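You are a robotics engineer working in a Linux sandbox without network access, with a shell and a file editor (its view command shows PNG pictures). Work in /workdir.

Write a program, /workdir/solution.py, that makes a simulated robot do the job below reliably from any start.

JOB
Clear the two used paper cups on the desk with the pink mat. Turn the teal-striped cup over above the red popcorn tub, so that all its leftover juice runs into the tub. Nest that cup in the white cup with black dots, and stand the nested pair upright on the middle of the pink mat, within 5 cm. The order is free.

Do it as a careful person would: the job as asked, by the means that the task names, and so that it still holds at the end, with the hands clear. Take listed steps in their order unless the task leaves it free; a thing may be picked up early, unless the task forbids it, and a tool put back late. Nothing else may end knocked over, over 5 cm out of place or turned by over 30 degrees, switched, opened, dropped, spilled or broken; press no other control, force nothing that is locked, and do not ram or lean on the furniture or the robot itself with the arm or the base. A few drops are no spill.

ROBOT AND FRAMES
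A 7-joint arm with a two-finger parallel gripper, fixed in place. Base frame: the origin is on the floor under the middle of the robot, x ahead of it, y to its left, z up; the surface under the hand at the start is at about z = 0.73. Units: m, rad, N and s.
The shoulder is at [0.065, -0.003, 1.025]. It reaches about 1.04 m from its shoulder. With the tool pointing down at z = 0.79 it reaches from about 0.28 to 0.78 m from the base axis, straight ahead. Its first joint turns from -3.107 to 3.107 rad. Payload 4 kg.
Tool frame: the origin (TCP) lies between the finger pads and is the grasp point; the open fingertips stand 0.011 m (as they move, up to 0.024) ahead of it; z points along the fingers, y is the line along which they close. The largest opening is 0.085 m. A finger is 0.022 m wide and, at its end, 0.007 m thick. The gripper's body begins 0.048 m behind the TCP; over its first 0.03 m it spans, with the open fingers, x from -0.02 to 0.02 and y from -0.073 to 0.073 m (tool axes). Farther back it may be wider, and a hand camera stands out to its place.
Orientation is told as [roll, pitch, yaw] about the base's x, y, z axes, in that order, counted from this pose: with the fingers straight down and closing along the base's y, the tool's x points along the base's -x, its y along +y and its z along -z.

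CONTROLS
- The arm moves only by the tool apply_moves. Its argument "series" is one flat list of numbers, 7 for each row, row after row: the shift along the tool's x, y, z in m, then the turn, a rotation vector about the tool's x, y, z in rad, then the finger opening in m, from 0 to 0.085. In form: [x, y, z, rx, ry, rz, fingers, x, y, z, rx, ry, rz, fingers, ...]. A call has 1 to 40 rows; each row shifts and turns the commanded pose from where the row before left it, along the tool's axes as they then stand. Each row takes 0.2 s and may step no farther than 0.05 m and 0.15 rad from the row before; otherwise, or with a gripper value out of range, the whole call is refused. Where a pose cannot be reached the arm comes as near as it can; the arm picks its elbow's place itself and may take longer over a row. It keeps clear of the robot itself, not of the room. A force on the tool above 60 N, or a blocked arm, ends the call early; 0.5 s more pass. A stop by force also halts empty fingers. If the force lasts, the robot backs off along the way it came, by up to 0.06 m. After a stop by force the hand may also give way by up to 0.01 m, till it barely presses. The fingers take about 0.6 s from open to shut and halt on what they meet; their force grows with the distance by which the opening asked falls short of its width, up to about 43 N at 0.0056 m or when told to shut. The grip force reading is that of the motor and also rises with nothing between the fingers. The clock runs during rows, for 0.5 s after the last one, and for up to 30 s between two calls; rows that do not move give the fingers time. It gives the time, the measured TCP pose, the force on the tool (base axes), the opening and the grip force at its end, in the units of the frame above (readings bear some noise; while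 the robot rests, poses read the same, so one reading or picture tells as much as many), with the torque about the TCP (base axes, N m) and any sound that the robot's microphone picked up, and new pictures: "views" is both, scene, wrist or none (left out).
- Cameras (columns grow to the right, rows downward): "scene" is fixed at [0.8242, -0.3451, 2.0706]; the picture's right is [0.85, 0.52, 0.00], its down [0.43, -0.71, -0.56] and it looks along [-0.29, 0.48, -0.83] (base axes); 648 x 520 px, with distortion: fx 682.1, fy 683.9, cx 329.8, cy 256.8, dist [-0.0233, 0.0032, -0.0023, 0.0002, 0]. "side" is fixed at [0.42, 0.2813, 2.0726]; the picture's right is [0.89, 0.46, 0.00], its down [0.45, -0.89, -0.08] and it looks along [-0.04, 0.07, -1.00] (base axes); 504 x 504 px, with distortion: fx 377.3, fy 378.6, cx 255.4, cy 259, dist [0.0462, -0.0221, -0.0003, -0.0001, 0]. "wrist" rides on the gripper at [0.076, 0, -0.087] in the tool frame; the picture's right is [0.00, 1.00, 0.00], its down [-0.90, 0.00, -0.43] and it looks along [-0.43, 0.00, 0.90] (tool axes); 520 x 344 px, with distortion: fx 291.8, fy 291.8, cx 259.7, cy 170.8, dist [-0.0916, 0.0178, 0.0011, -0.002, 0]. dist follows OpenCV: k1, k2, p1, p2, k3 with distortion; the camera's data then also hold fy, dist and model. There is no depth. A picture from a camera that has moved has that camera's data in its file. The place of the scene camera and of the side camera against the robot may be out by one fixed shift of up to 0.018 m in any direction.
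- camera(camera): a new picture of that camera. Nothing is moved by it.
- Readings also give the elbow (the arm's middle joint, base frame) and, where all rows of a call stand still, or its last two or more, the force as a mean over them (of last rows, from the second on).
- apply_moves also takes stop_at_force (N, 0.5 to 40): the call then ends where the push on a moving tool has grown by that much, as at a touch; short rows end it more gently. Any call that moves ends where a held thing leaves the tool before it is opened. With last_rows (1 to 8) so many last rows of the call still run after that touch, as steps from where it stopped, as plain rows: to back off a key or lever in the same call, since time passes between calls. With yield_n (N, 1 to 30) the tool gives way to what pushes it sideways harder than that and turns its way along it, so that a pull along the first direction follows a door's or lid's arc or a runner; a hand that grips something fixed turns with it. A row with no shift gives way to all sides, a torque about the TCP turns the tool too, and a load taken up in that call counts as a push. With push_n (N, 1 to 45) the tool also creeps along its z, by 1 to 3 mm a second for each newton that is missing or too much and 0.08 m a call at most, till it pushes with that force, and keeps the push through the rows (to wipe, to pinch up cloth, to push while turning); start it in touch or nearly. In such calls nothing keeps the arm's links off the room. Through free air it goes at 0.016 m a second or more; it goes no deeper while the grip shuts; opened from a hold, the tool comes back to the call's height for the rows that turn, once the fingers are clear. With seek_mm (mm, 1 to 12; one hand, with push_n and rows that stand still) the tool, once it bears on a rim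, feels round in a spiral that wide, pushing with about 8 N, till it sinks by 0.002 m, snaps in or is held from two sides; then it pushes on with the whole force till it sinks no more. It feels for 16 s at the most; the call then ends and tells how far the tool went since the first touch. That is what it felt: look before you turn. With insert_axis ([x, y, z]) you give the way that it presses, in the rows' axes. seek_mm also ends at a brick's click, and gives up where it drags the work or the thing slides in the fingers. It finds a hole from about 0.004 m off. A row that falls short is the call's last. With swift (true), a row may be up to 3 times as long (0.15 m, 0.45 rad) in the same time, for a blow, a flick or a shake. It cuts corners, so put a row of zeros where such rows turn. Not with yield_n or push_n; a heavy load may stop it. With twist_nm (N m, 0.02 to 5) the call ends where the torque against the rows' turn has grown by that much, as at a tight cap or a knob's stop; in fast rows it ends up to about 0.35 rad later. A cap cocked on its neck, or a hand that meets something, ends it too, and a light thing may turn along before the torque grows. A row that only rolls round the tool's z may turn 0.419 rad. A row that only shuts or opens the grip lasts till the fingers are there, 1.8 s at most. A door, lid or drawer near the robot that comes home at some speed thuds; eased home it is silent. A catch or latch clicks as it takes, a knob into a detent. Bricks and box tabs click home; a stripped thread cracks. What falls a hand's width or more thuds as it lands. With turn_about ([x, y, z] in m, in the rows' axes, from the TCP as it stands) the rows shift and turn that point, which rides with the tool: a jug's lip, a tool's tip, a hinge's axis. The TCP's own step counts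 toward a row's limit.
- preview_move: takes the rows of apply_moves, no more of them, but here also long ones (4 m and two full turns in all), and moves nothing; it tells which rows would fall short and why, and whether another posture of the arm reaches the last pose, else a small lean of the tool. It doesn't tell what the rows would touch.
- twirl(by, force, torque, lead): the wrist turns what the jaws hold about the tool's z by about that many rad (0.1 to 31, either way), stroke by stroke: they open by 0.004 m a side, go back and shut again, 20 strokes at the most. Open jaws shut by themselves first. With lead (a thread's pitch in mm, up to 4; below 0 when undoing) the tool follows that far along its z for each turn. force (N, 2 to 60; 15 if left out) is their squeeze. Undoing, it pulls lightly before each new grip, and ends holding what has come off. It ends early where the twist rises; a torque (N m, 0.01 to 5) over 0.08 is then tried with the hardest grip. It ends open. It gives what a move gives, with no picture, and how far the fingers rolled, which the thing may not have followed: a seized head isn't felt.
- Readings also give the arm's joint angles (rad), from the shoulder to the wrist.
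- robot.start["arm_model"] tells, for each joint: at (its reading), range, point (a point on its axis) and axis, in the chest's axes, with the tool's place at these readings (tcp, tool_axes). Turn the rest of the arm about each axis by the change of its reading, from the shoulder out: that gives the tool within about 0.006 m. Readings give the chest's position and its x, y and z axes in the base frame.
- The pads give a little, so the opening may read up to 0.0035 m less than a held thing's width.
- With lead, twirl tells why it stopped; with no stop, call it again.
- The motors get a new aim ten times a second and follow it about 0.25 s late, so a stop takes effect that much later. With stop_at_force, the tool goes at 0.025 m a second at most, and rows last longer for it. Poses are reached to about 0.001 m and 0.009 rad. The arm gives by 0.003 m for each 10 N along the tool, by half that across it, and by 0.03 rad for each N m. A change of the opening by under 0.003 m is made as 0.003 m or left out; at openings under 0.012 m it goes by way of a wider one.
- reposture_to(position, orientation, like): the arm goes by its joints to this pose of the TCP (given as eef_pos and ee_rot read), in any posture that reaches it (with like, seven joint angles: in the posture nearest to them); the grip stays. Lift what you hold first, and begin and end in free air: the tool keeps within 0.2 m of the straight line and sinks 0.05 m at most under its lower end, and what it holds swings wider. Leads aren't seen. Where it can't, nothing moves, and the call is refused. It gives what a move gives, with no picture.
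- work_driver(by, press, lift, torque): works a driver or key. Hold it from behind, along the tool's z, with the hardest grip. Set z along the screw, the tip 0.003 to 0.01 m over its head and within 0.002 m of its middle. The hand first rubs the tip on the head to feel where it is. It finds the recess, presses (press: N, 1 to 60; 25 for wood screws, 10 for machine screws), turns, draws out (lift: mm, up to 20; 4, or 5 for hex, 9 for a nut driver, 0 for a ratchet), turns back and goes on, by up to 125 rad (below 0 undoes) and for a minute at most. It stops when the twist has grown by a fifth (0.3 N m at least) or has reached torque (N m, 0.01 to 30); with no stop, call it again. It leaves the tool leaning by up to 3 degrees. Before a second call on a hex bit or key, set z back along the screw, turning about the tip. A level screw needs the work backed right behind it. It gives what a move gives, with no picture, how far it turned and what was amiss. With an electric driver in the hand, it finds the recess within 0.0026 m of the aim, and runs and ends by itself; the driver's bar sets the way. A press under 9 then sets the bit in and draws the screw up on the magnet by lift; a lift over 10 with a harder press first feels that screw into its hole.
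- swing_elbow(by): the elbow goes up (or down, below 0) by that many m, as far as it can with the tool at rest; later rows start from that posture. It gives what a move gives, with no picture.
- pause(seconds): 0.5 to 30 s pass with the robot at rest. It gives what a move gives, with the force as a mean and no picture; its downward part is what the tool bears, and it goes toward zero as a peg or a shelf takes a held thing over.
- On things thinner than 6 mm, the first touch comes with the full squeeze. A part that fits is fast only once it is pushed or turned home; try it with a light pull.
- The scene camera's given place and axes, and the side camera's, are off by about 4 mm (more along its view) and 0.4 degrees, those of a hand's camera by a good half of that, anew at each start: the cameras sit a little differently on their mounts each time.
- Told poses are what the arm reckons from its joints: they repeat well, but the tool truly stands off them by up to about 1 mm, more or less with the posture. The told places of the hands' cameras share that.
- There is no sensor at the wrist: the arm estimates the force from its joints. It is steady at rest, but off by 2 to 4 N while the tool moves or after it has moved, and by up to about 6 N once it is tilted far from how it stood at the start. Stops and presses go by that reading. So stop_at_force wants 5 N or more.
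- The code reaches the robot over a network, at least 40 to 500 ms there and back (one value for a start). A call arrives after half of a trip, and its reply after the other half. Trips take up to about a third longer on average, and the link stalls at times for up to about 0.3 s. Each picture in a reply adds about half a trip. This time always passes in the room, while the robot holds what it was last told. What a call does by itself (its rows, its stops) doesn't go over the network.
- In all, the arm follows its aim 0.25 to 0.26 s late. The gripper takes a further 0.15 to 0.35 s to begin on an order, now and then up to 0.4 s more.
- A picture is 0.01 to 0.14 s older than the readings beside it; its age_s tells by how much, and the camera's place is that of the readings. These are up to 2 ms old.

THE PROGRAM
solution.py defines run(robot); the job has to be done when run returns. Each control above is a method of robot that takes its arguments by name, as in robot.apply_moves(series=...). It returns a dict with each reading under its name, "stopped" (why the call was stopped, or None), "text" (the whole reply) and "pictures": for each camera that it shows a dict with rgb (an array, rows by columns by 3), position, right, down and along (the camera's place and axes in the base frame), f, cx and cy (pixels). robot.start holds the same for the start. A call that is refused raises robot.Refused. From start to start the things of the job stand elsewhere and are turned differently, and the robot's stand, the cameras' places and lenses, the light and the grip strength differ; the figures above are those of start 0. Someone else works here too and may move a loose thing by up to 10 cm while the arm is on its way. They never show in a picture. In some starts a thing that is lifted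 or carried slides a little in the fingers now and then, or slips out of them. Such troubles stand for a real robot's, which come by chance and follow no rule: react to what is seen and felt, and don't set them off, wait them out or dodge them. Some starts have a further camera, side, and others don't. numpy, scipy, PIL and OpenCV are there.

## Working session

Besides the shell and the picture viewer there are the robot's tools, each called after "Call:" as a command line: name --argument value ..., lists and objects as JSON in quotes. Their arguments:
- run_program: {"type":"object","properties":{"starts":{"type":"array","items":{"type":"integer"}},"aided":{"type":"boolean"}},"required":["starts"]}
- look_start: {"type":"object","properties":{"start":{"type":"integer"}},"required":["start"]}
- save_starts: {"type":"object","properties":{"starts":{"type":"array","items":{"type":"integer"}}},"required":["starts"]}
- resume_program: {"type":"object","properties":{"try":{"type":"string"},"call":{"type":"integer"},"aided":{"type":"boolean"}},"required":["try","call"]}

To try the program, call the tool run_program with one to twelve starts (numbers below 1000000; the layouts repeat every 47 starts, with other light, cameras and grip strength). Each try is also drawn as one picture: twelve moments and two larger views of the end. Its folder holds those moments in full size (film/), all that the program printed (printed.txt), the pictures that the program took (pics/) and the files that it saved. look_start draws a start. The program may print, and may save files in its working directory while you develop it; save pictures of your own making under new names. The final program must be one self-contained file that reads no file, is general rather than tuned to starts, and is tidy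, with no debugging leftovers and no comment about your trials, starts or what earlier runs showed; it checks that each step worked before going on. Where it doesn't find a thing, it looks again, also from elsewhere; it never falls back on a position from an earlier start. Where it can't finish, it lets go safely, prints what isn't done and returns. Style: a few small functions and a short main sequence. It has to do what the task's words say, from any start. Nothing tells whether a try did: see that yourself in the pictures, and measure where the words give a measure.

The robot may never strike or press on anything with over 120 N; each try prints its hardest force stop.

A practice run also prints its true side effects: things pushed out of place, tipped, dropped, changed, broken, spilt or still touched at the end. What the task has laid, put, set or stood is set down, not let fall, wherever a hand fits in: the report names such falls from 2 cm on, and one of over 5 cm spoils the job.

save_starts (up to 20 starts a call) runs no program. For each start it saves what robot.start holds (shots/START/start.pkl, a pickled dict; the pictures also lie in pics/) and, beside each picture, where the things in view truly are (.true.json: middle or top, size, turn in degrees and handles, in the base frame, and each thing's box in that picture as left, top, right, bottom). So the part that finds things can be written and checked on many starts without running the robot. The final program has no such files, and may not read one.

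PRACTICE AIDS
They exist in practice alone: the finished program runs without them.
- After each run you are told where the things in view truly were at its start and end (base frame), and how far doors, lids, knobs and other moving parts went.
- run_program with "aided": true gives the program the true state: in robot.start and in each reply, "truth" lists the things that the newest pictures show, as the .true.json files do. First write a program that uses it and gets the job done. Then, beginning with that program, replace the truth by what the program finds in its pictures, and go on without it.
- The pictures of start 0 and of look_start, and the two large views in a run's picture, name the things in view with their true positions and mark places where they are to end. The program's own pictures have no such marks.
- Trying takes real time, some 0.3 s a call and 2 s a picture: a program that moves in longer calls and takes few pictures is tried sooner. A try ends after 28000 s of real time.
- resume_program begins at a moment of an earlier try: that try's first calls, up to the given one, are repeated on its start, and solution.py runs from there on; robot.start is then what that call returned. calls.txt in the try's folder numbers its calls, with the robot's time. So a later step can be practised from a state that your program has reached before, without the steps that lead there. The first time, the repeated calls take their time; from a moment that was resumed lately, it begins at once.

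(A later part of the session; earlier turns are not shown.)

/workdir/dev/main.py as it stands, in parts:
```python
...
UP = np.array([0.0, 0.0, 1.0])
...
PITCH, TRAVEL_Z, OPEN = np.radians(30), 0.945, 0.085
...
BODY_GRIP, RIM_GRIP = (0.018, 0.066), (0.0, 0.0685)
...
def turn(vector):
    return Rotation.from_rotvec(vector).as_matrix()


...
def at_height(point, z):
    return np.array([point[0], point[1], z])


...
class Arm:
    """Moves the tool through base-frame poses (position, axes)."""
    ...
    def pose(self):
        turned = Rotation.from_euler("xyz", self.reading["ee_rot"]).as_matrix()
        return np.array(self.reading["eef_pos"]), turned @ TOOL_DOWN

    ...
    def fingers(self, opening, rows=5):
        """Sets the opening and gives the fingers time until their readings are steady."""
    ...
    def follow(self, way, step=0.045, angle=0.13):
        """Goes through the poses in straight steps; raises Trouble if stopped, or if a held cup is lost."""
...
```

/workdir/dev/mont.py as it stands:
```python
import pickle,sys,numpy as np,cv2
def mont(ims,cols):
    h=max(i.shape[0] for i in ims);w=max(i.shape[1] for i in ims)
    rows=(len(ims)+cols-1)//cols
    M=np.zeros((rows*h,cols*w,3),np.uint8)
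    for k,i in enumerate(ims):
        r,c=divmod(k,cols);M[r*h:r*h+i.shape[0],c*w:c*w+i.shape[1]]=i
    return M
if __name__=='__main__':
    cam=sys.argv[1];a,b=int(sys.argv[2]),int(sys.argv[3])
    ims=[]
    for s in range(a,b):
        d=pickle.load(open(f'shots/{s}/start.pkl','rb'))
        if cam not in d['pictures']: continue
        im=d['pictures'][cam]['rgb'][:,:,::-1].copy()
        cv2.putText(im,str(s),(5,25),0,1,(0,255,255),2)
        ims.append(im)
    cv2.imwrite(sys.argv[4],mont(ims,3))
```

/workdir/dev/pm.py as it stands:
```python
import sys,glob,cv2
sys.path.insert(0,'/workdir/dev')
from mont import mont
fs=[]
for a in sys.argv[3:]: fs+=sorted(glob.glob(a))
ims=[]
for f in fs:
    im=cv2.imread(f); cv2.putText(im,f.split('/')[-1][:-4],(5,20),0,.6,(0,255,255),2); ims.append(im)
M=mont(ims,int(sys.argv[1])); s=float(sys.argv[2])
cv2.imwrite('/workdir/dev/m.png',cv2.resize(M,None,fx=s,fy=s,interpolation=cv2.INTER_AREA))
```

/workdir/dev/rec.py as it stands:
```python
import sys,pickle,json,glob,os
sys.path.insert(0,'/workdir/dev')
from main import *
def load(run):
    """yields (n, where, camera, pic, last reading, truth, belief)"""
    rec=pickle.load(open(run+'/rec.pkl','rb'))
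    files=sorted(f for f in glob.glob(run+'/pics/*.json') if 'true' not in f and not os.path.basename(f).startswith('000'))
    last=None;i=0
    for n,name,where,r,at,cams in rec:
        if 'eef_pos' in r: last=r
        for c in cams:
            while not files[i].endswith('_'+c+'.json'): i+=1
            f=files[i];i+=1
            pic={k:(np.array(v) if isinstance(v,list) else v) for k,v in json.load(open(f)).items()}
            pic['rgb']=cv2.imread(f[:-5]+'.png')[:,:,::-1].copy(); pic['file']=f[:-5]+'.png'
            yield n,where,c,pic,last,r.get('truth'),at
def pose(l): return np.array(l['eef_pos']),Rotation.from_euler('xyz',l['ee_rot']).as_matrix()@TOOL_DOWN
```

```bash
cd /workdir && cut -c1-190 runs/008_start4/trace.txt | sed -n 1,125p
```

```text
1 survey/mat_corners/views/picture scene T:t[0.331, 0.148, 0.765]/0 p[0.605, -0.03, 0.785]/0 t[0.538, 0.32, 0.765]/0
2 survey/search/views/picture scene T:t[0.331, 0.148, 0.765]/0 p[0.605, -0.03, 0.785]/0 t[0.538, 0.32, 0.765]/0
3 survey/search/views/picture scene T:t[0.331, 0.148, 0.765]/0 p[0.605, -0.03, 0.785]/0 t[0.538, 0.32, 0.765]/0
4 survey/search/views/picture scene T:t[0.331, 0.148, 0.765]/0 p[0.605, -0.03, 0.785]/0 t[0.538, 0.32, 0.765]/0
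5 take_posture/swing 0 t11.9 [0.588, 0.378, 1.1] w85.3 f0.0 Fz-1 q[0.6, 0.3, -0.0, 1.9, -0.9, -0.1, 0.8] el[0.16, 0.07, 1.43]
6 centre_dotted/pick/inspect/travel/swing 0 t14.9 [0.591, 0.374, 1.092] w85.3 f0.1 Fz-1 q[0.6, 0.3, -0.1, 1.9, -0.2, -0.1, 0.3] el[0.17, 0.06, 1.43]
7 centre_dotted/pick/inspect/travel/swing 0 t17.1 [0.591, 0.369, 1.084] w85.3 f0.1 Fz-2 q[0.5, 0.3, -0.0, 1.9, 0.3, -0.1, -0.3] el[0.17, 0.06, 1.43]
8 centre_dotted/pick/inspect/travel/swing 0 t19.8 [0.588, 0.345, 1.048] w85.3 f0.0 Fz-3 q[0.4, 0.4, 0.0, 2.0, 1.0, -0.4, -0.8] el[0.19, 0.05, 1.42]
9 centre_dotted/pick/inspect/travel/swing 0 t22.3 [0.497, 0.239, 0.945] w85.3 f0.1 Fz-3 q[-0.0, 0.5, 0.0, 2.1, 1.6, -1.0, -0.5] el[0.28, -0.01, 1.38]
10 centre_dotted/pick/inspect/travel/follow 1 t23.0 [0.498, 0.239, 0.945] w85.3 f0.1 Fz-2 q[-0.0, 0.6, 0.0, 2.2, 1.6, -1.0, -0.5] el[0.28, -0.01, 1.38]
11 centre_dotted/pick/inspect/look/picture wrist T:t[0.331, 0.148, 0.765]/0 p[0.605, -0.03, 0.785]/0 t[0.538, 0.32, 0.765]/0
12 centre_dotted/pick/inspect/look/picture scene T:t[0.331, 0.148, 0.765]/0 p[0.605, -0.03, 0.785]/0 t[0.538, 0.32, 0.765]/0
13 centre_dotted/pick/follow 4 t25.1 [0.517, 0.254, 0.829] w85.3 f0.1 Fz-3 q[-0.0, 0.9, -0.0, 2.1, 1.4, -1.0, -0.2] el[0.38, -0.01, 1.29]
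14 centre_dotted/pick/look/picture wrist T:t[0.331, 0.148, 0.765]/0 p[0.605, -0.03, 0.785]/0 t[0.538, 0.32, 0.765]/0
15 centre_dotted/pick/follow 7 t27.3 [0.539, 0.32, 0.782] w85.3 f0.1 Fz-3 q[0.1, 1.0, -0.1, 2.0, 1.2, -0.9, -0.1] el[0.42, 0.04, 1.25]
16 centre_dotted/pick/picture wrist T:t[0.331, 0.148, 0.765]/0 p[0.605, -0.03, 0.785]/0 t[0.538, 0.32, 0.765]/0
17 centre_dotted/pick/fingers 5 t29.4 [0.539, 0.319, 0.784] w68.7 f6.1 Fz-0 q[0.1, 1.0, -0.1, 2.0, 1.2, -0.9, -0.1] el[0.41, 0.04, 1.25]
18 centre_dotted/pick/fingers 2 t30.3 [0.539, 0.319, 0.784] w68.7 f5.0 Fz0 q[0.1, 1.0, -0.1, 2.0, 1.2, -0.9, -0.1] el[0.41, 0.04, 1.25]
19 centre_dotted/pick/follow 3 t31.5 [0.539, 0.32, 0.796] w68.4 f4.9 Fz-4 q[0.1, 1.0, -0.1, 2.0, 1.2, -0.9, -0.2] el[0.41, 0.04, 1.26]
20 centre_dotted/pick/picture wrist T:t[0.331, 0.148, 0.765]/0 p[0.605, -0.03, 0.785]/0 t[0.539, 0.321, 0.777]/0
21 centre_dotted/set_down/travel/rise/follow 6 t33.4 [0.537, 0.32, 0.945] w68.4 f4.6 Fz-3 q[0.1, 0.6, -0.1, 2.0, 1.5, -0.8, -0.6] el[0.3, 0.02, 1.37]
22 centre_dotted/set_down/travel/swing 0 t35.8 [0.325, 0.557, 0.945] w68.4 f5.4 Fz-3 q[0.8, 0.6, -0.0, 2.0, 1.3, -0.8, -0.6] el[0.24, 0.16, 1.37]
23 centre_dotted/set_down/travel/swing 0 t37.2 [0.171, 0.627, 0.945] w68.4 f5.0 Fz-3 q[1.0, 0.6, -0.1, 1.9, 1.2, -0.7, -0.6] el[0.19, 0.21, 1.36]
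24 centre_dotted/set_down/travel/follow 1 t38.0 [0.172, 0.627, 0.945] w68.4 f5.2 Fz-4 q[1.0, 0.6, -0.1, 1.9, 1.2, -0.7, -0.6] el[0.19, 0.21, 1.36]
25 centre_dotted/set_down/follow 5 t39.5 [0.171, 0.626, 0.805] w68.4 f5.0 Fz-3 q[1.1, 1.0, -0.0, 1.9, 0.9, -0.9, -0.2] el[0.23, 0.3, 1.26]
26 centre_dotted/set_down/picture wrist T:t[0.331, 0.148, 0.765]/0 p[0.605, -0.03, 0.785]/0 t[0.171, 0.628, 0.786]/0
27 centre_dotted/set_down/follow 4 t41.0 [0.171, 0.627, 0.787] w68.4 f5.4 Fz-2 q[1.1, 1.0, 0.0, 1.9, 0.9, -0.9, -0.2] el[0.23, 0.31, 1.25]
28 centre_dotted/set_down/let_go/fingers 5 t43.1 [0.172, 0.627, 0.786] w84.7 f0.1 Fz-3 q[1.1, 1.0, 0.0, 1.9, 0.9, -0.9, -0.2] el[0.23, 0.31, 1.25]
29 centre_dotted/set_down/let_go/follow 3 t44.3 [0.171, 0.627, 0.826] w84.7 f0.0 Fz-4 q[1.1, 0.9, -0.0, 1.9, 0.9, -0.9, -0.3] el[0.22, 0.29, 1.28]
30 centre_dotted/inspect/travel/rise/follow 5 t45.9 [0.172, 0.627, 0.945] w84.7 f0.0 Fz-3 q[1.0, 0.6, -0.1, 1.9, 1.2, -0.7, -0.6] el[0.19, 0.21, 1.36]
31 centre_dotted/inspect/travel/swing 0 t47.2 [0.206, 0.522, 0.945] w84.7 f0.1 Fz-5 q[0.8, 0.5, -0.0, 2.2, 1.3, -0.9, -0.5] el[0.21, 0.16, 1.38]
32 centre_dotted/inspect/travel/follow 1 t48.0 [0.205, 0.522, 0.945] w84.7 f0.1 Fz-5 q[0.8, 0.5, -0.0, 2.2, 1.3, -0.9, -0.5] el[0.21, 0.16, 1.38]
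33 centre_dotted/inspect/look/picture wrist T:t[0.331, 0.148, 0.765]/0 p[0.605, -0.03, 0.785]/0 t[0.171, 0.628, 0.768]/0
34 centre_dotted/inspect/look/picture scene T:t[0.331, 0.148, 0.765]/0 p[0.605, -0.03, 0.785]/0 t[0.171, 0.628, 0.768]/0
35 empty_teal/pick/inspect/travel/swing 0 t51.0 [0.366, 0.319, 0.946] w84.7 f0.0 Fz-3 q[0.1, 0.6, -0.0, 2.1, 1.9, -1.2, -0.5] el[0.29, 0.03, 1.38]
36 empty_teal/pick/inspect/travel/swing 0 t53.5 [0.353, 0.05, 0.945] w84.7 f0.0 Fz-4 q[-0.5, 0.6, 0.0, 2.0, 2.5, -1.5, -0.4] el[0.27, -0.13, 1.37]
37 empty_teal/pick/inspect/travel/swing 0 t54.3 [0.346, 0.037, 0.945] w84.7 f0.0 Fz-5 q[-0.6, 0.6, 0.0, 2.0, 2.5, -1.5, -0.4] el[0.26, -0.13, 1.37]
38 empty_teal/pick/inspect/travel/follow 1 t55.1 [0.346, 0.037, 0.945] w84.7 f0.0 Fz-6 q[-0.6, 0.6, 0.0, 2.0, 2.5, -1.5, -0.4] el[0.26, -0.14, 1.37]
39 empty_teal/pick/inspect/look/picture wrist T:t[0.331, 0.148, 0.765]/0 p[0.605, -0.03, 0.785]/0 t[0.171, 0.628, 0.768]/0
40 empty_teal/pick/inspect/look/picture scene T:t[0.331, 0.148, 0.765]/0 p[0.605, -0.03, 0.785]/0 t[0.171, 0.628, 0.768]/0
41 empty_teal/pick/follow 5 t57.3 [0.346, 0.08, 0.83] w84.7 f0.0 Fz-4 q[-0.5, 0.9, -0.0, 2.1, 2.4, -1.2, -0.2] el[0.34, -0.16, 1.29]
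42 empty_teal/pick/look/picture wrist T:t[0.331, 0.148, 0.765]/0 p[0.605, -0.03, 0.785]/0 t[0.171, 0.628, 0.768]/0
43 empty_teal/pick/follow 7 t59.5 [0.332, 0.148, 0.782] w84.7 f0.0 Fz-4 q[-0.4, 1.0, -0.1, 2.2, 2.2, -0.9, -0.0] el[0.38, -0.15, 1.25]
44 empty_teal/pick/picture wrist T:t[0.331, 0.148, 0.765]/0 p[0.605, -0.03, 0.785]/0 t[0.171, 0.628, 0.768]/0
45 empty_teal/pick/fingers 5 t61.5 [0.332, 0.147, 0.783] w69.3 f5.3 Fz-1 q[-0.4, 1.0, -0.1, 2.2, 2.2, -1.0, -0.0] el[0.38, -0.15, 1.25]
46 empty_teal/pick/fingers 2 t62.5 [0.332, 0.147, 0.783] w69.3 f5.7 Fz-1 q[-0.4, 1.0, -0.1, 2.2, 2.2, -1.0, -0.0] el[0.38, -0.15, 1.25]
47 empty_teal/pick/follow 3 t63.6 [0.331, 0.147, 0.796] w68.7 f5.2 Fz-5 q[-0.4, 1.0, -0.1, 2.2, 2.2, -1.0, -0.1] el[0.37, -0.15, 1.26]
48 empty_teal/pick/picture wrist T:t[0.331, 0.149, 0.778]/0 p[0.605, -0.03, 0.785]/0 t[0.171, 0.628, 0.768]/0
49 empty_teal/pour/travel/rise/follow 6 t65.6 [0.332, 0.148, 0.945] w68.7 f4.4 Fz-5 q[-0.4, 0.5, -0.1, 2.2, 2.3, -1.3, -0.4] el[0.26, -0.09, 1.39]
50 empty_teal/pour/travel/swing 0 t67.7 [0.646, -0.074, 0.945] w68.7 f5.0 Fz-3 q[-0.6, 0.7, 0.0, 1.7, 1.8, -1.1, -0.8] el[0.29, -0.16, 1.34]
51 empty_teal/pour/travel/follow 2 t68.7 [0.646, -0.074, 0.915] w68.7 f4.0 Fz-4 q[-0.6, 0.8, -0.0, 1.7, 1.8, -1.1, -0.7] el[0.3, -0.17, 1.32]
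52 empty_teal/pour/follow 8 t70.8 [0.653, -0.068, 0.916] w68.7 f5.2 Fz-3 q[-0.6, 0.8, -0.1, 1.7, 1.8, -1.0, -0.1] el[0.3, -0.18, 1.32]
53 empty_teal/pour/picture wrist T:t[0.663, -0.071, 0.902]/34 p[0.605, -0.03, 0.785]/0 t[0.171, 0.628, 0.768]/0
54 empty_teal/pour/follow 29 t77.3 [0.634, -0.034, 0.911] w68.7 f4.8 Fz-2 q[-0.7, 0.8, -0.2, 1.8, 1.8, -0.9, 1.2] el[0.29, -0.18, 1.33]
55 empty_teal/pour/picture wrist T:t[0.652, -0.034, 0.91]/90 p[0.605, -0.03, 0.785]/0 t[0.171, 0.628, 0.768]/0
56 empty_teal/pour/follow 34 t84.8 [0.589, -0.034, 0.995] w68.7 f4.8 Fz-3 q[-1.0, 1.2, -0.5, 1.9, 1.6, -1.4, 2.7] el[0.26, -0.33, 1.19]
57 empty_teal/pour/picture wrist T:t[0.597, -0.031, 1.012]/160 p[0.605, -0.03, 0.785]/0 t[0.171, 0.628, 0.768]/0
58 empty_teal/pour/follow 34 t92.2 [0.647, -0.074, 0.914] w68.7 f5.2 Fz-3 q[-0.6, 0.8, -0.0, 1.7, 1.8, -1.1, -0.7] el[0.3, -0.18, 1.32]
59 empty_teal/picture wrist T:t[0.649, -0.072, 0.896]/0 p[0.605, -0.03, 0.785]/0 t[0.171, 0.628, 0.768]/0
60 empty_teal/set_down/travel/rise/follow 3 t93.5 [0.648, -0.074, 0.946] w68.7 f4.4 Fz-2 q[-0.6, 0.7, 0.0, 1.7, 1.8, -1.1, -0.8] el[0.29, -0.16, 1.34]
61 empty_teal/set_down/travel/swing 0 t96.0 [0.538, 0.306, 0.946] w68.7 f5.3 Fz-4 q[0.1, 0.6, -0.0, 1.9, 1.7, -1.0, -0.7] el[0.31, 0.02, 1.36]
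62 empty_teal/set_down/travel/swing 0 t98.4 [0.246, 0.507, 0.946] w68.7 f5.1 Fz-4 q[0.8, 0.6, 0.0, 2.1, 1.4, -0.9, -0.6] el[0.22, 0.15, 1.38]
63 empty_teal/set_down/travel/follow 1 t99.2 [0.246, 0.507, 0.945] w68.7 f4.8 Fz-4 q[0.8, 0.6, 0.0, 2.1, 1.4, -0.9, -0.6] el[0.22, 0.15, 1.38]
64 empty_teal/set_down/follow 5 t100.7 [0.245, 0.507, 0.805] w68.7 f5.1 Fz-3 q[0.8, 0.9, 0.0, 2.1, 1.2, -1.0, -0.1] el[0.31, 0.23, 1.27]
65 empty_teal/set_down/picture wrist T:t[0.245, 0.509, 0.787]/0 p[0.605, -0.03, 0.785]/0 t[0.171, 0.628, 0.768]/0
66 empty_teal/set_down/follow 4 t102.2 [0.246, 0.507, 0.786] w69.3 f4.9 Fz-1 q[0.8, 1.0, 0.0, 2.1, 1.2, -1.0, -0.1] el[0.32, 0.24, 1.25]
67 empty_teal/set_down/let_go/fingers 5 t104.2 [0.245, 0.507, 0.785] w85.3 f0.0 Fz-3 q[0.8, 1.0, 0.0, 2.1, 1.1, -1.1, -0.1] el[0.31, 0.25, 1.25]
68 empty_teal/set_down/let_go/follow 3 t105.3 [0.246, 0.506, 0.825] w85.3 f0.0 Fz-3 q[0.8, 0.9, 0.0, 2.1, 1.2, -1.0, -0.2] el[0.3, 0.22, 1.29]
69 nest/pick/inspect/travel/rise/follow 5 t107.0 [0.246, 0.507, 0.946] w85.3 f0.0 Fz-4 q[0.8, 0.6, 0.0, 2.1, 1.4, -0.9, -0.5] el[0.22, 0.15, 1.38]
70 nest/pick/inspect/travel/swing 0 t108.6 [0.28, 0.402, 0.946] w85.3 f0.0 Fz-3 q[0.4, 0.5, -0.0, 2.2, 1.7, -1.0, -0.5] el[0.26, 0.08, 1.39]
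71 nest/pick/inspect/travel/follow 1 t109.3 [0.279, 0.403, 0.944] w85.3 f0.0 Fz-3 q[0.4, 0.5, -0.0, 2.2, 1.7, -1.0, -0.5] el[0.26, 0.08, 1.39]
72 nest/pick/inspect/look/picture wrist T:t[0.245, 0.509, 0.768]/0 p[0.605, -0.03, 0.785]/0 t[0.171, 0.628, 0.768]/0
73 nest/pick/inspect/look/picture scene T:t[0.245, 0.509, 0.768]/0 p[0.605, -0.03, 0.785]/0 t[0.171, 0.628, 0.768]/0
74 nest/pick/follow 4 t111.3 [0.266, 0.442, 0.833] w85.3 f0.0 Fz-5 q[0.5, 0.9, -0.1, 2.2, 1.4, -1.0, -0.1] el[0.34, 0.15, 1.3]
75 nest/pick/look/picture wrist T:t[0.245, 0.509, 0.768]/0 p[0.605, -0.03, 0.785]/0 t[0.171, 0.628, 0.768]/0
76 nest/pick/follow 6 t113.3 [0.244, 0.51, 0.803] w85.3 f0.0 Fz-4 q[0.7, 1.0, -0.1, 2.1, 1.2, -0.9, -0.0] el[0.34, 0.21, 1.27]
77 nest/pick/picture wrist T:t[0.245, 0.509, 0.768]/0 p[0.605, -0.03, 0.785]/0 t[0.171, 0.628, 0.768]/0
78 nest/pick/fingers 5 t115.3 [0.245, 0.509, 0.804] w71.3 f4.7 Fz-1 q[0.7, 1.0, -0.1, 2.1, 1.2, -0.9, -0.0] el[0.34, 0.2, 1.27]
79 nest/pick/fingers 2 t116.2 [0.245, 0.509, 0.804] w71.3 f4.2 Fz-1 q[0.7, 1.0, -0.1, 2.1, 1.2, -0.9, -0.0] el[0.34, 0.2, 1.27]
80 nest/pick/follow 3 t117.4 [0.245, 0.508, 0.816] w70.8 f3.9 Fz-4 q[0.7, 0.9, -0.1, 2.1, 1.2, -0.9, -0.1] el[0.33, 0.2, 1.28]
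81 nest/pick/picture wrist T:t[0.245, 0.509, 0.781]/0 p[0.605, -0.03, 0.785]/0 t[0.171, 0.628, 0.768]/0
82 nest/travel/rise/follow 6 t119.3 [0.245, 0.508, 0.946] w70.8 f4.1 Fz-4 q[0.6, 0.6, -0.2, 2.1, 1.5, -0.8, -0.5] el[0.25, 0.13, 1.38]
83 nest/travel/swing 0 t121.5 [0.282, 0.527, 0.945] w70.8 f4.2 Fz-4 q[0.8, 0.5, -0.1, 2.2, 0.9, -0.7, -0.4] el[0.21, 0.15, 1.39]
84 nest/travel/follow 3 t122.6 [0.283, 0.527, 0.893] w70.8 f4.4 Fz-3 q[0.8, 0.7, -0.0, 2.2, 0.8, -0.9, -0.2] el[0.24, 0.19, 1.35]
85 nest/look/picture wrist T:t[0.282, 0.528, 0.858]/0 p[0.605, -0.03, 0.785]/0 t[0.171, 0.628, 0.768]/0
86 nest/look/picture scene T:t[0.282, 0.528, 0.858]/0 p[0.605, -0.03, 0.785]/0 t[0.171, 0.628, 0.768]/0
87 nest/follow 7 t125.0 [0.171, 0.628, 0.894] w70.8 f3.7 Fz-3 q[1.2, 0.7, -0.0, 2.1, 0.4, -0.7, -0.1] el[0.15, 0.26, 1.34]
88 nest/picture wrist T:t[0.17, 0.628, 0.858]/0 p[0.605, -0.03, 0.785]/0 t[0.171, 0.628, 0.768]/0
89 nest/follow 11 t127.8 [0.172, 0.63, 0.826] w71.6 f5.4 Fz1 q[1.3, 0.9, -0.0, 2.1, 0.3, -0.9, -0.0] el[0.17, 0.31, 1.29]
90 nest/picture wrist T:t[0.172, 0.629, 0.793]/1 p[0.605, -0.03, 0.785]/0 t[0.171, 0.629, 0.768]/0
91 nest/let_go/fingers 5 t130.3 [0.172, 0.63, 0.825] w85.3 f0.1 Fz-4 q[1.3, 0.9, -0.0, 2.1, 0.3, -0.9, -0.0] el[0.17, 0.31, 1.29]
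92 nest/let_go/follow 3 t131.4 [0.172, 0.629, 0.861] w85.3 f0.0 Fz-4 q[1.2, 0.8, -0.0, 2.1, 0.3, -0.8, -0.1] el[0.16, 0.28, 1.32]
93 nest/inspect/travel/rise/follow 4 t132.8 [0.172, 0.629, 0.946] w85.3 f0.0 Fz-4 q[1.2, 0.6, -0.1, 2.1, 0.4, -0.6, -0.2] el[0.15, 0.21, 1.38]
94 nest/inspect/travel/swing 0 t135.4 [0.194, 0.521, 0.945] w85.3 f0.1 Fz-3 q[0.9, 0.5, -0.1, 2.3, 1.1, -0.8, -0.4] el[0.19, 0.16, 1.39]
95 nest/inspect/travel/follow 1 t136.2 [0.194, 0.521, 0.945] w85.3 f0.0 Fz-3 q[0.9, 0.5, -0.1, 2.3, 1.1, -0.8, -0.4] el[0.19, 0.16, 1.39]
96 nest/inspect/look/picture wrist T:t[0.171, 0.629, 0.793]/0 p[0.605, -0.03, 0.785]/0 t[0.171, 0.629, 0.768]/0
97 nest/inspect/look/picture scene T:t[0.171, 0.629, 0.793]/0 p[0.605, -0.03, 0.785]/0 t[0.171, 0.629, 0.768]/0
98 nest/inspect/search/views/picture scene T:t[0.171, 0.629, 0.793]/0 p[0.605, -0.03, 0.785]/0 t[0.171, 0.629, 0.768]/0
99 nest/inspect/travel/swing 0 t139.5 [0.366, 0.346, 0.944] w85.3 f0.0 Fz-4 q[0.2, 0.5, -0.0, 2.2, 1.7, -1.0, -0.5] el[0.27, 0.04, 1.39]
100 nest/inspect/travel/swing 0 t142.0 [0.388, 0.111, 0.945] w85.3 f0.1 Fz-2 q[-0.5, 0.5, 0.0, 2.2, 2.2, -1.3, -0.4] el[0.25, -0.1, 1.38]
101 nest/inspect/travel/swing 0 t144.3 [0.273, -0.058, 0.945] w85.3 f0.1 Fz-3 q[-1.1, 0.6, 0.0, 2.1, 2.6, -1.4, -0.3] el[0.16, -0.2, 1.38]
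102 nest/inspect/travel/swing 0 t146.6 [0.081, -0.114, 0.945] w85.3 f0.1 Fz-2 q[-1.7, 0.6, 0.1, 2.1, 3.0, -1.5, -0.0] el[0.03, -0.23, 1.38]
103 nest/inspect/travel/swing 0 t147.5 [0.06, -0.111, 0.945] w85.3 f0.1 Fz-2 q[-1.7, 0.6, 0.1, 2.1, 3.0, -1.5, 0.0] el[0.02, -0.22, 1.38]
104 nest/inspect/travel/follow 1 t148.2 [0.059, -0.111, 0.945] w85.3 f0.0 Fz-3 q[-1.7, 0.6, 0.1, 2.1, 3.0, -1.5, 0.0] el[0.02, -0.23, 1.38]
105 nest/inspect/look/picture wrist T:t[0.171, 0.629, 0.793]/0 p[0.605, -0.03, 0.785]/0 t[0.171, 0.629, 0.768]/0
106 nest/inspect/look/picture scene T:t[0.171, 0.629, 0.793]/0 p[0.605, -0.03, 0.785]/0 t[0.171, 0.629, 0.768]/0
107 nest/inspect/search/views/swing 0 t160.4 [0.477, 0.148, 1.12] w85.3 f0.0 Fz0 q[-0.7, 0.0, -1.0, 1.7, 0.0, 0.9, -0.1] el[0.06, -0.01, 1.45]
108 nest/inspect/search/views/picture wrist T:t[0.171, 0.629, 0.793]/0 p[0.605, -0.03, 0.785]/0 t[0.171, 0.629, 0.768]/0
109 nest/inspect/search/views/swing 0 t164.2 [0.63, 0.196, 1.12] w85.3 f0.0 Fz-0 q[0.3, 0.2, -0.0, 1.8, 0.1, 0.3, -0.2] el[0.13, 0.02, 1.44]
110 nest/inspect/search/views/picture wrist T:t[0.171, 0.629, 0.793]/0 p[0.605, -0.03, 0.785]/0 t[0.171, 0.629, 0.768]/0
111 nest/inspect/search/views/swing 0 t167.2 [0.33, 0.376, 1.12] w85.3 f0.1 Fz-2 q[0.8, 0.0, -0.1, 1.7, 0.1, 0.9, -0.2] el[0.07, 0.01, 1.45]
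112 nest/inspect/search/views/picture wrist T:t[0.171, 0.629, 0.793]/0 p[0.605, -0.03, 0.785]/0 t[0.171, 0.629, 0.768]/0
113 nest/inspect/search/views/swing 0 t170.2 [0.435, 0.496, 1.12] w85.3 f0.1 Fz-2 q[0.9, 0.2, -0.0, 1.7, 0.3, 0.3, -0.3] el[0.12, 0.07, 1.43]
114 nest/inspect/search/views/picture wrist T:t[0.171, 0.629, 0.793]/0 p[0.605, -0.03, 0.785]/0 t[0.171, 0.629, 0.768]/0
115 nest/inspect/search/views/swing 0 t173.2 [0.133, 0.482, 1.12] w85.3 f0.1 Fz-2 q[1.4, 0.1, -0.1, 1.6, 0.1, 1.0, -0.2] el[0.07, 0.04, 1.44]
116 nest/inspect/search/views/picture wrist T:t[0.171, 0.629, 0.793]/0 p[0.605, -0.03, 0.785]/0 t[0.171, 0.629, 0.768]/0
117 nest/inspect/travel/swing 0 t178.9 [0.169, 0.604, 1.12] w85.3 f0.0 Fz-2 q[1.5, 0.2, -0.0, 1.9, -1.4, -0.2, 1.4] el[0.08, 0.08, 1.44]
118 nest/inspect/travel/swing 0 t181.3 [0.172, 0.604, 1.107] w85.3 f0.0 Fz-3 q[1.4, 0.2, -0.0, 2.0, -1.0, -0.1, 0.9] el[0.08, 0.08, 1.44]
119 nest/inspect/travel/swing 0 t183.4 [0.174, 0.602, 1.098] w85.3 f0.1 Fz-2 q[1.4, 0.2, -0.1, 2.0, -0.5, -0.1, 0.5] el[0.08, 0.09, 1.44]
120 nest/inspect/travel/swing 0 t185.8 [0.178, 0.601, 1.084] w85.3 f0.1 Fz-3 q[1.3, 0.2, -0.0, 2.0, 0.1, -0.1, -0.1] el[0.09, 0.09, 1.43]
121 nest/inspect/travel/swing 0 t188.4 [0.188, 0.583, 1.026] w85.3 f0.0 Fz-4 q[1.1, 0.3, -0.1, 2.1, 0.7, -0.4, -0.5] el[0.12, 0.12, 1.42]
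122 nest/inspect/travel/swing 0 t190.1 [0.194, 0.532, 0.945] w85.3 f0.1 Fz-4 q[0.9, 0.5, -0.1, 2.2, 1.1, -0.8, -0.4] el[0.19, 0.16, 1.39]
123 nest/inspect/travel/follow 1 t190.9 [0.193, 0.532, 0.945] w85.3 f0.0 Fz-3 q[0.9, 0.5, -0.1, 2.2, 1.1, -0.8, -0.4] el[0.19, 0.16, 1.39]
124 nest/inspect/look/picture wrist T:t[0.171, 0.629, 0.793]/0 p[0.605, -0.03, 0.785]/0 t[0.171, 0.629, 0.768]/0
125 nest/inspect/look/picture scene T:t[0.171, 0.629, 0.793]/0 p[0.605, -0.03, 0.785]/0 t[0.171, 0.629, 0.768]/0
```

View /workdir/runs/008_start4/film.png

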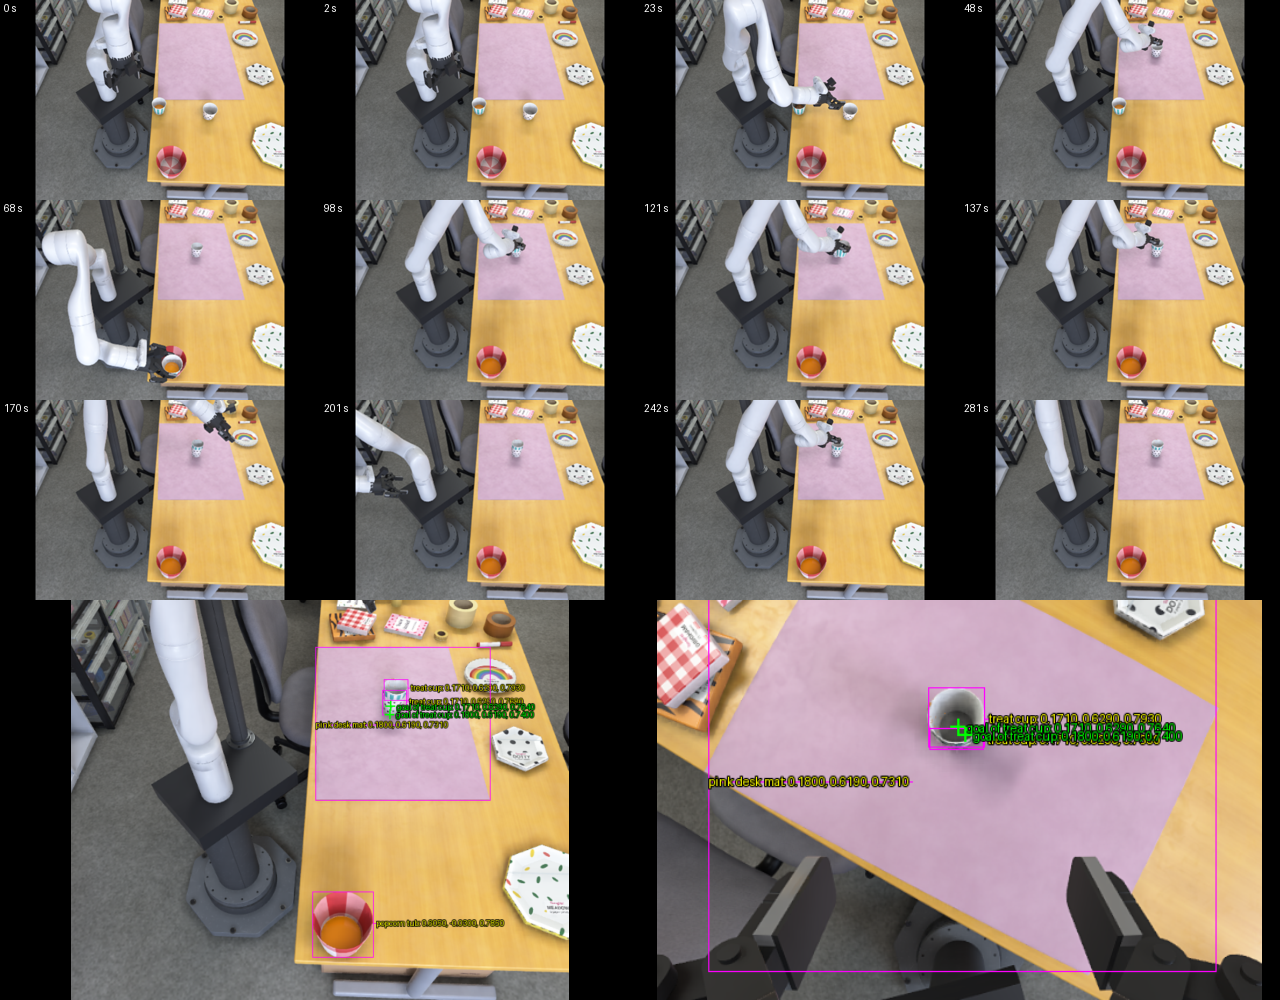

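```bash
cd /workdir && python3 - <<'E'
import sys; sys.path.insert(0,'dev')
from rec import *
fs=[]
for n,where,c,pic,last,truth,at in load('runs/008_start4'):
    if n in (85,88,90,96,124,97): print(n,where,pic['file']); fs.append(pic['file'])
    if n==97: print(json.dumps([t for t in truth if t['name']=='treat cup']))
import os; os.system('python3 dev/pm.py 3 1 '+' '.join(fs))
E
grep -n "nest" runs/008_start0/trace.txt | cut -c1-190 | sed -n 1,30p
```

```text
85 nest/look/picture runs/008_start4/pics/102_wrist.png
88 nest/picture runs/008_start4/pics/105_wrist.png
90 nest/picture runs/008_start4/pics/107_wrist.png
96 nest/inspect/look/picture runs/008_start4/pics/114_wrist.png
97 nest/inspect/look/picture runs/008_start4/pics/115_scene.png
[{"name": "treat cup", "centre": [0.171, 0.629, 0.793], "size": [0.076, 0.074, 0.07], "yaw": -1.0, "tilt": 0, "foot_top_z": [0.757, 0.828]}, {"name": "treat cup", "centre": [0.171, 0.629, 0.768], "size": [0.076, 0.074, 0.07], "yaw": -105.0, "tilt": 0, "foot_top_z": [0.733, 0.803]}]
124 nest/inspect/look/picture runs/008_start4/pics/147_wrist.png
71:71 nest/pick/inspect/travel/rise/follow 5 t113.0 [0.288, 0.519, 0.945] w85.1 f0.1 Fz0 q[0.7, 0.6, -0.0, 2.1, 1.4, -0.9, -0.6] el[0.24, 0.15, 1.38]
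72:72 nest/pick/inspect/travel/swing 0 t114.6 [0.311, 0.412, 0.945] w85.1 f0.0 Fz3 q[0.4, 0.5, -0.0, 2.2, 1.6, -1.0, -0.5] el[0.26, 0.08, 1.39]
73:73 nest/pick/inspect/travel/follow 1 t115.5 [0.312, 0.412, 0.945] w85.1 f0.0 Fz2 q[0.4, 0.5, -0.0, 2.2, 1.6, -1.0, -0.5] el[0.26, 0.08, 1.39]
74:74 nest/pick/inspect/look/picture wrist T:t[0.287, 0.521, 0.768]/0 p[0.544, 0.071, 0.785]/0 t[0.212, 0.657, 0.768]/0
75:75 nest/pick/inspect/look/picture scene T:t[0.287, 0.521, 0.768]/0 p[0.544, 0.071, 0.785]/0 t[0.212, 0.657, 0.768]/0
76:76 nest/pick/follow 5 t117.9 [0.3, 0.456, 0.833] w85.1 f0.0 Fz3 q[0.5, 0.9, -0.1, 2.2, 1.3, -1.0, -0.1] el[0.34, 0.16, 1.3]
77:77 nest/pick/look/picture wrist T:t[0.287, 0.521, 0.768]/0 p[0.544, 0.071, 0.785]/0 t[0.212, 0.657, 0.768]/0
78:78 nest/pick/follow 6 t120.1 [0.288, 0.524, 0.804] w85.1 f0.0 Fz2 q[0.7, 1.0, -0.1, 2.0, 1.1, -0.9, -0.1] el[0.34, 0.2, 1.27]
79:79 nest/pick/picture wrist T:t[0.287, 0.521, 0.768]/0 p[0.544, 0.071, 0.785]/0 t[0.212, 0.657, 0.768]/0
80:80 nest/pick/fingers 5 t122.5 [0.288, 0.523, 0.804] w70.1 f5.3 Fz3 q[0.7, 1.0, -0.1, 2.1, 1.1, -0.9, -0.1] el[0.34, 0.2, 1.27]
81:81 nest/pick/fingers 2 t123.6 [0.288, 0.523, 0.804] w70.1 f5.3 Fz3 q[0.7, 1.0, -0.1, 2.1, 1.1, -0.9, -0.1] el[0.34, 0.2, 1.27]
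82:82 nest/pick/follow 3 t124.9 [0.288, 0.523, 0.818] w70.1 f5.1 Fz1 q[0.7, 0.9, -0.1, 2.1, 1.1, -0.9, -0.1] el[0.33, 0.2, 1.28]
83:83 nest/pick/picture wrist T:t[0.289, 0.522, 0.782]/1 p[0.544, 0.071, 0.785]/0 t[0.212, 0.657, 0.768]/0
84:84 nest/travel/rise/follow 6 t127.0 [0.288, 0.523, 0.945] w70.1 f5.0 Fz2 q[0.6, 0.6, -0.2, 2.0, 1.4, -0.8, -0.6] el[0.26, 0.13, 1.37]
85:85 nest/travel/swing 0 t129.9 [0.297, 0.54, 0.944] w70.1 f4.6 Fz3 q[0.9, 0.5, -0.0, 2.2, 0.7, -0.7, -0.3] el[0.2, 0.16, 1.39]
86:86 nest/travel/swing 0 t131.2 [0.3, 0.537, 0.945] w70.1 f4.6 Fz3 q[0.9, 0.5, -0.0, 2.2, 0.5, -0.7, -0.2] el[0.19, 0.17, 1.39]
87:87 nest/travel/follow 3 t132.4 [0.3, 0.537, 0.894] w70.1 f4.7 Fz4 q[1.0, 0.7, -0.0, 2.2, 0.5, -0.8, -0.1] el[0.21, 0.21, 1.36]
88:88 nest/look/picture wrist T:t[0.3, 0.536, 0.858]/1 p[0.544, 0.071, 0.785]/0 t[0.212, 0.657, 0.768]/0
89:89 nest/look/picture scene T:t[0.3, 0.536, 0.858]/1 p[0.544, 0.071, 0.785]/0 t[0.212, 0.657, 0.768]/0
103:103 nest/pick/inspect/travel/swing 0 t153.1 [0.31, 0.415, 0.945] w85.1 f0.0 Fz2 q[0.4, 0.5, -0.0, 2.2, 1.6, -1.0, -0.5] el[0.26, 0.09, 1.39]
104:104 nest/pick/inspect/travel/follow 1 t154.2 [0.311, 0.416, 0.945] w85.1 f0.1 Fz3 q[0.4, 0.5, -0.0, 2.2, 1.6, -1.0, -0.5] el[0.26, 0.09, 1.39]
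105:105 nest/pick/inspect/look/picture wrist T:t[0.289, 0.522, 0.768]/0 p[0.544, 0.071, 0.785]/0 t[0.212, 0.657, 0.768]/0
106:106 nest/pick/inspect/look/picture scene T:t[0.289, 0.522, 0.768]/0 p[0.544, 0.071, 0.785]/0 t[0.212, 0.657, 0.768]/0
107:107 nest/pick/follow 4 t156.3 [0.302, 0.457, 0.832] w85.1 f0.2 Fz2 q[0.5, 0.9, -0.1, 2.2, 1.3, -1.0, -0.1] el[0.34, 0.16, 1.3]
108:108 nest/pick/look/picture wrist T:t[0.289, 0.522, 0.768]/0 p[0.544, 0.071, 0.785]/0 t[0.212, 0.657, 0.768]/0
109:109 nest/pick/follow 6 t158.6 [0.29, 0.525, 0.804] w85.1 f0.1 Fz1 q[0.7, 1.0, -0.1, 2.0, 1.1, -0.9, -0.1] el[0.34, 0.21, 1.27]
110:110 nest/pick/picture wrist T:t[0.289, 0.522, 0.768]/0 p[0.544, 0.071, 0.785]/0 t[0.212, 0.657, 0.768]/0
111:111 nest/pick/fingers 5 t160.8 [0.29, 0.524, 0.805] w70.1 f5.0 Fz4 q[0.7, 1.0, -0.1, 2.0, 1.1, -0.9, -0.1] el[0.33, 0.2, 1.27]
112:112 nest/pick/fingers 2 t161.8 [0.29, 0.524, 0.805] w70.1 f5.0 Fz4 q[0.7, 1.0, -0.1, 2.0, 1.1, -0.9, -0.1] el[0.34, 0.2, 1.27]
113:113 nest/pick/follow 3 t163.1 [0.289, 0.525, 0.816] w70.1 f4.4 Fz-1 q[0.7, 0.9, -0.1, 2.0, 1.1, -0.9, -0.1] el[0.33, 0.2, 1.28]
```

View /workdir/dev/m.png

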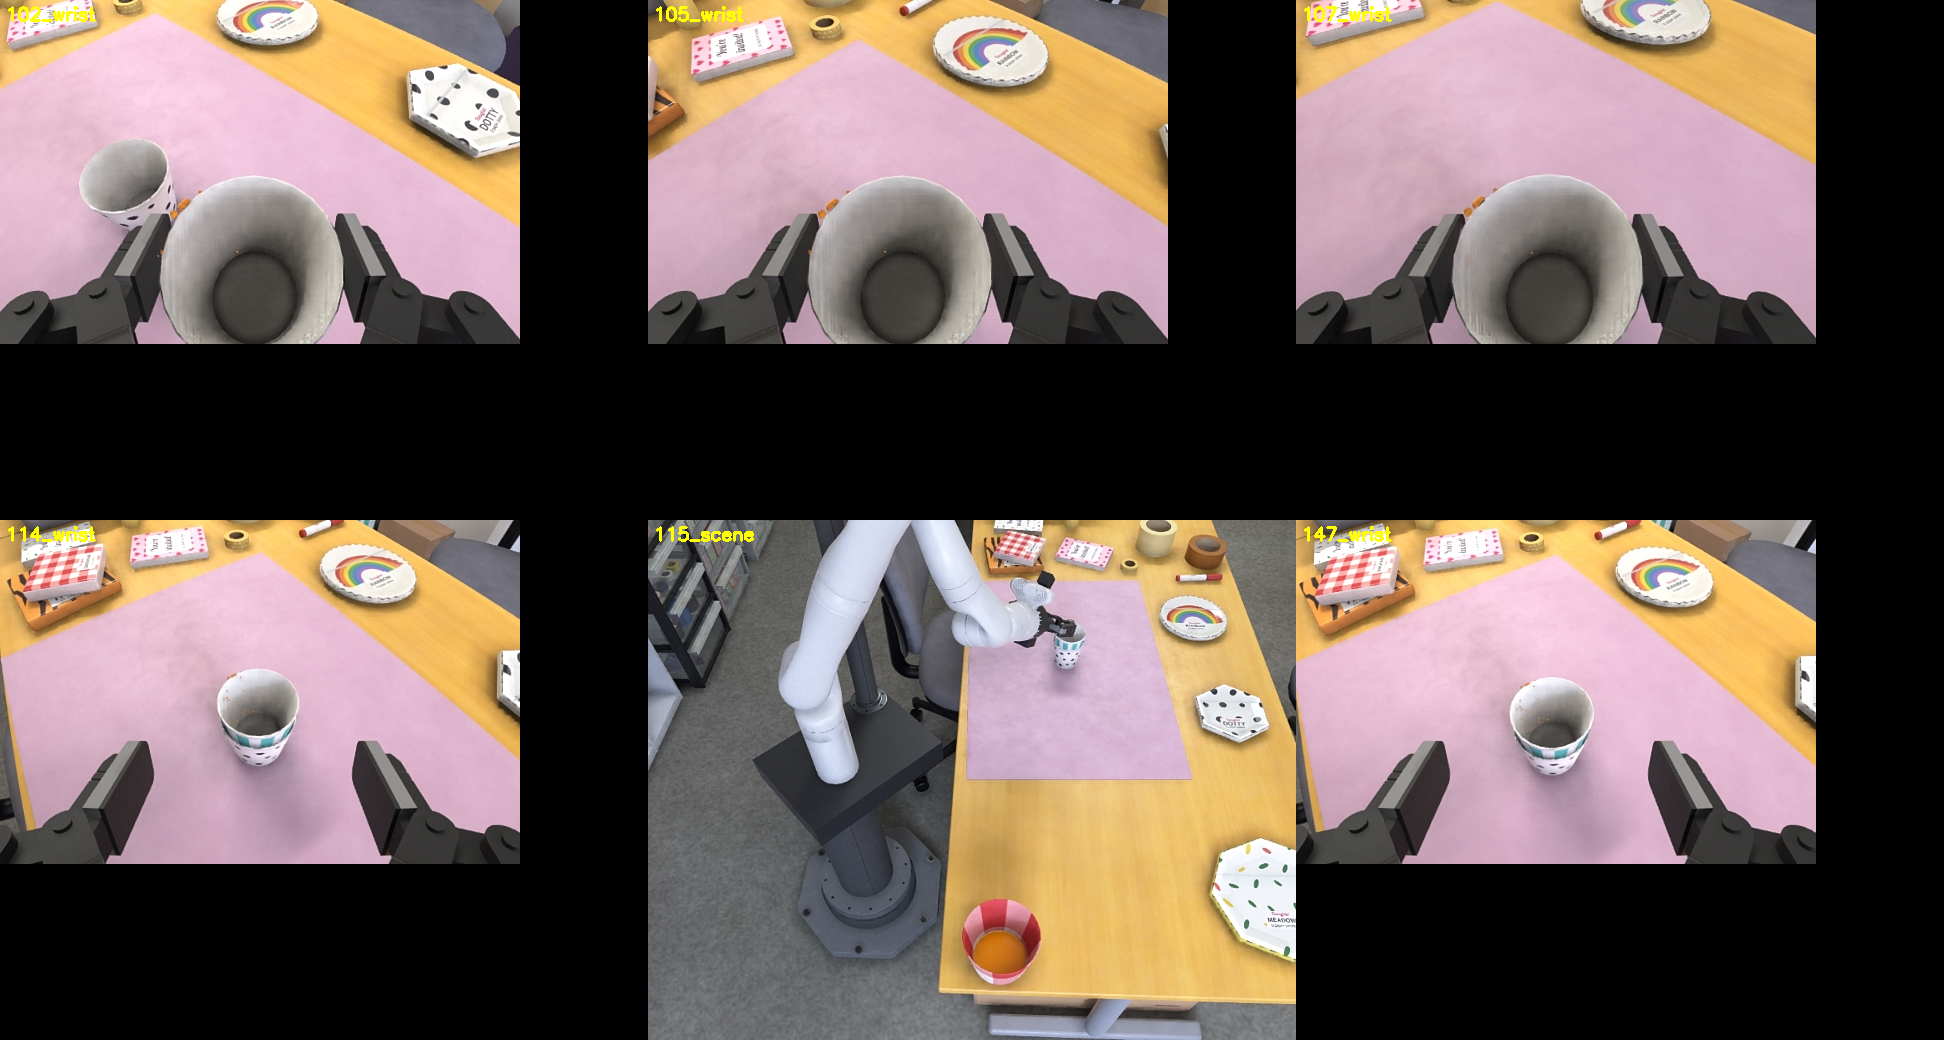

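```bash
cd /workdir && head -c 600 runs/008_start4/calls.txt; echo; sed -n 86,92p runs/008_start4/calls.txt | cut -c1-150; cat dev/main.py > solution.py; cat >> solution.py <<'E'

def run(robot):
    arm = Arm(robot); arm.opening = RIM_GRIP[1]
    def st(tag):
        r = robot.camera(camera='scene')
        print(tag, np.round(arm.reading['eef_pos'],4), 'w%.1f f%.1f' % (1000*arm.reading['width'], arm.reading['finger_force']), np.round(arm.reading['ft_force'],1), arm.reading['stopped'],
              [(t['centre'], t['yaw'], t['tilt']) for t in r['truth'] if t['name']=='treat cup'])
    st('start')
    p, R = arm.pose()
    arm.follow([(at_height(p,0.842),R)], step=0.007); st('low')
    arm.fingers(OPEN); st('released')
    for z, spin in ((0.826, 0.3), (0.826, -0.3), (0.826, 0.5)):
        arm.follow([(at_height(p,z),R)], step=0.007)
        arm.fingers(RIM_GRIP[1]); st('gripped')
        R = turn(spin*UP) @ R
        arm.follow([(at_height(p,z+0.012),R)], step=0.007); st('turned')
        arm.fingers(OPEN); st('released')
    arm.follow([(at_height(p,0.826),R)], step=0.007)
    arm.fingers(RIM_GRIP[1]); st('gripped')
    for z in (0.822,0.818,0.814):
        arm.follow([(at_height(p,z),R)], step=0.002); st('pushed')
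    arm.fingers(OPEN); st('released')
E
```

```text
1 0.2 s camera
2 0.4 s camera
3 1.0 s camera
4 1.5 s camera
5 11.9 s reposture_to
6 14.9 s reposture_to
7 17.1 s reposture_to
8 19.8 s reposture_to
9 22.3 s reposture_to
10 23.0 s apply_moves
11 23.1 s camera
12 23.1 s camera
13 25.1 s apply_moves
14 25.2 s camera
15 27.3 s apply_moves
16 27.3 s camera
17 29.4 s apply_moves
18 30.3 s apply_moves
19 31.5 s apply_moves
20 31.5 s camera
21 33.4 s apply_moves
22 35.8 s reposture_to
23 37.2 s reposture_to
24 38.0 s apply_moves
25 39.5 s apply_moves
26 39.6 s camera
27 41.0 s apply_moves
28 43.1 s apply_moves
29 44.3 s apply_moves
30 45.9 s apply_mo
86 122.8 s camera
87 125.0 s apply_moves
88 125.0 s camera
89 127.8 s apply_moves
90 127.9 s camera
91 130.3 s apply_moves
92 131.4 s apply_moves
```

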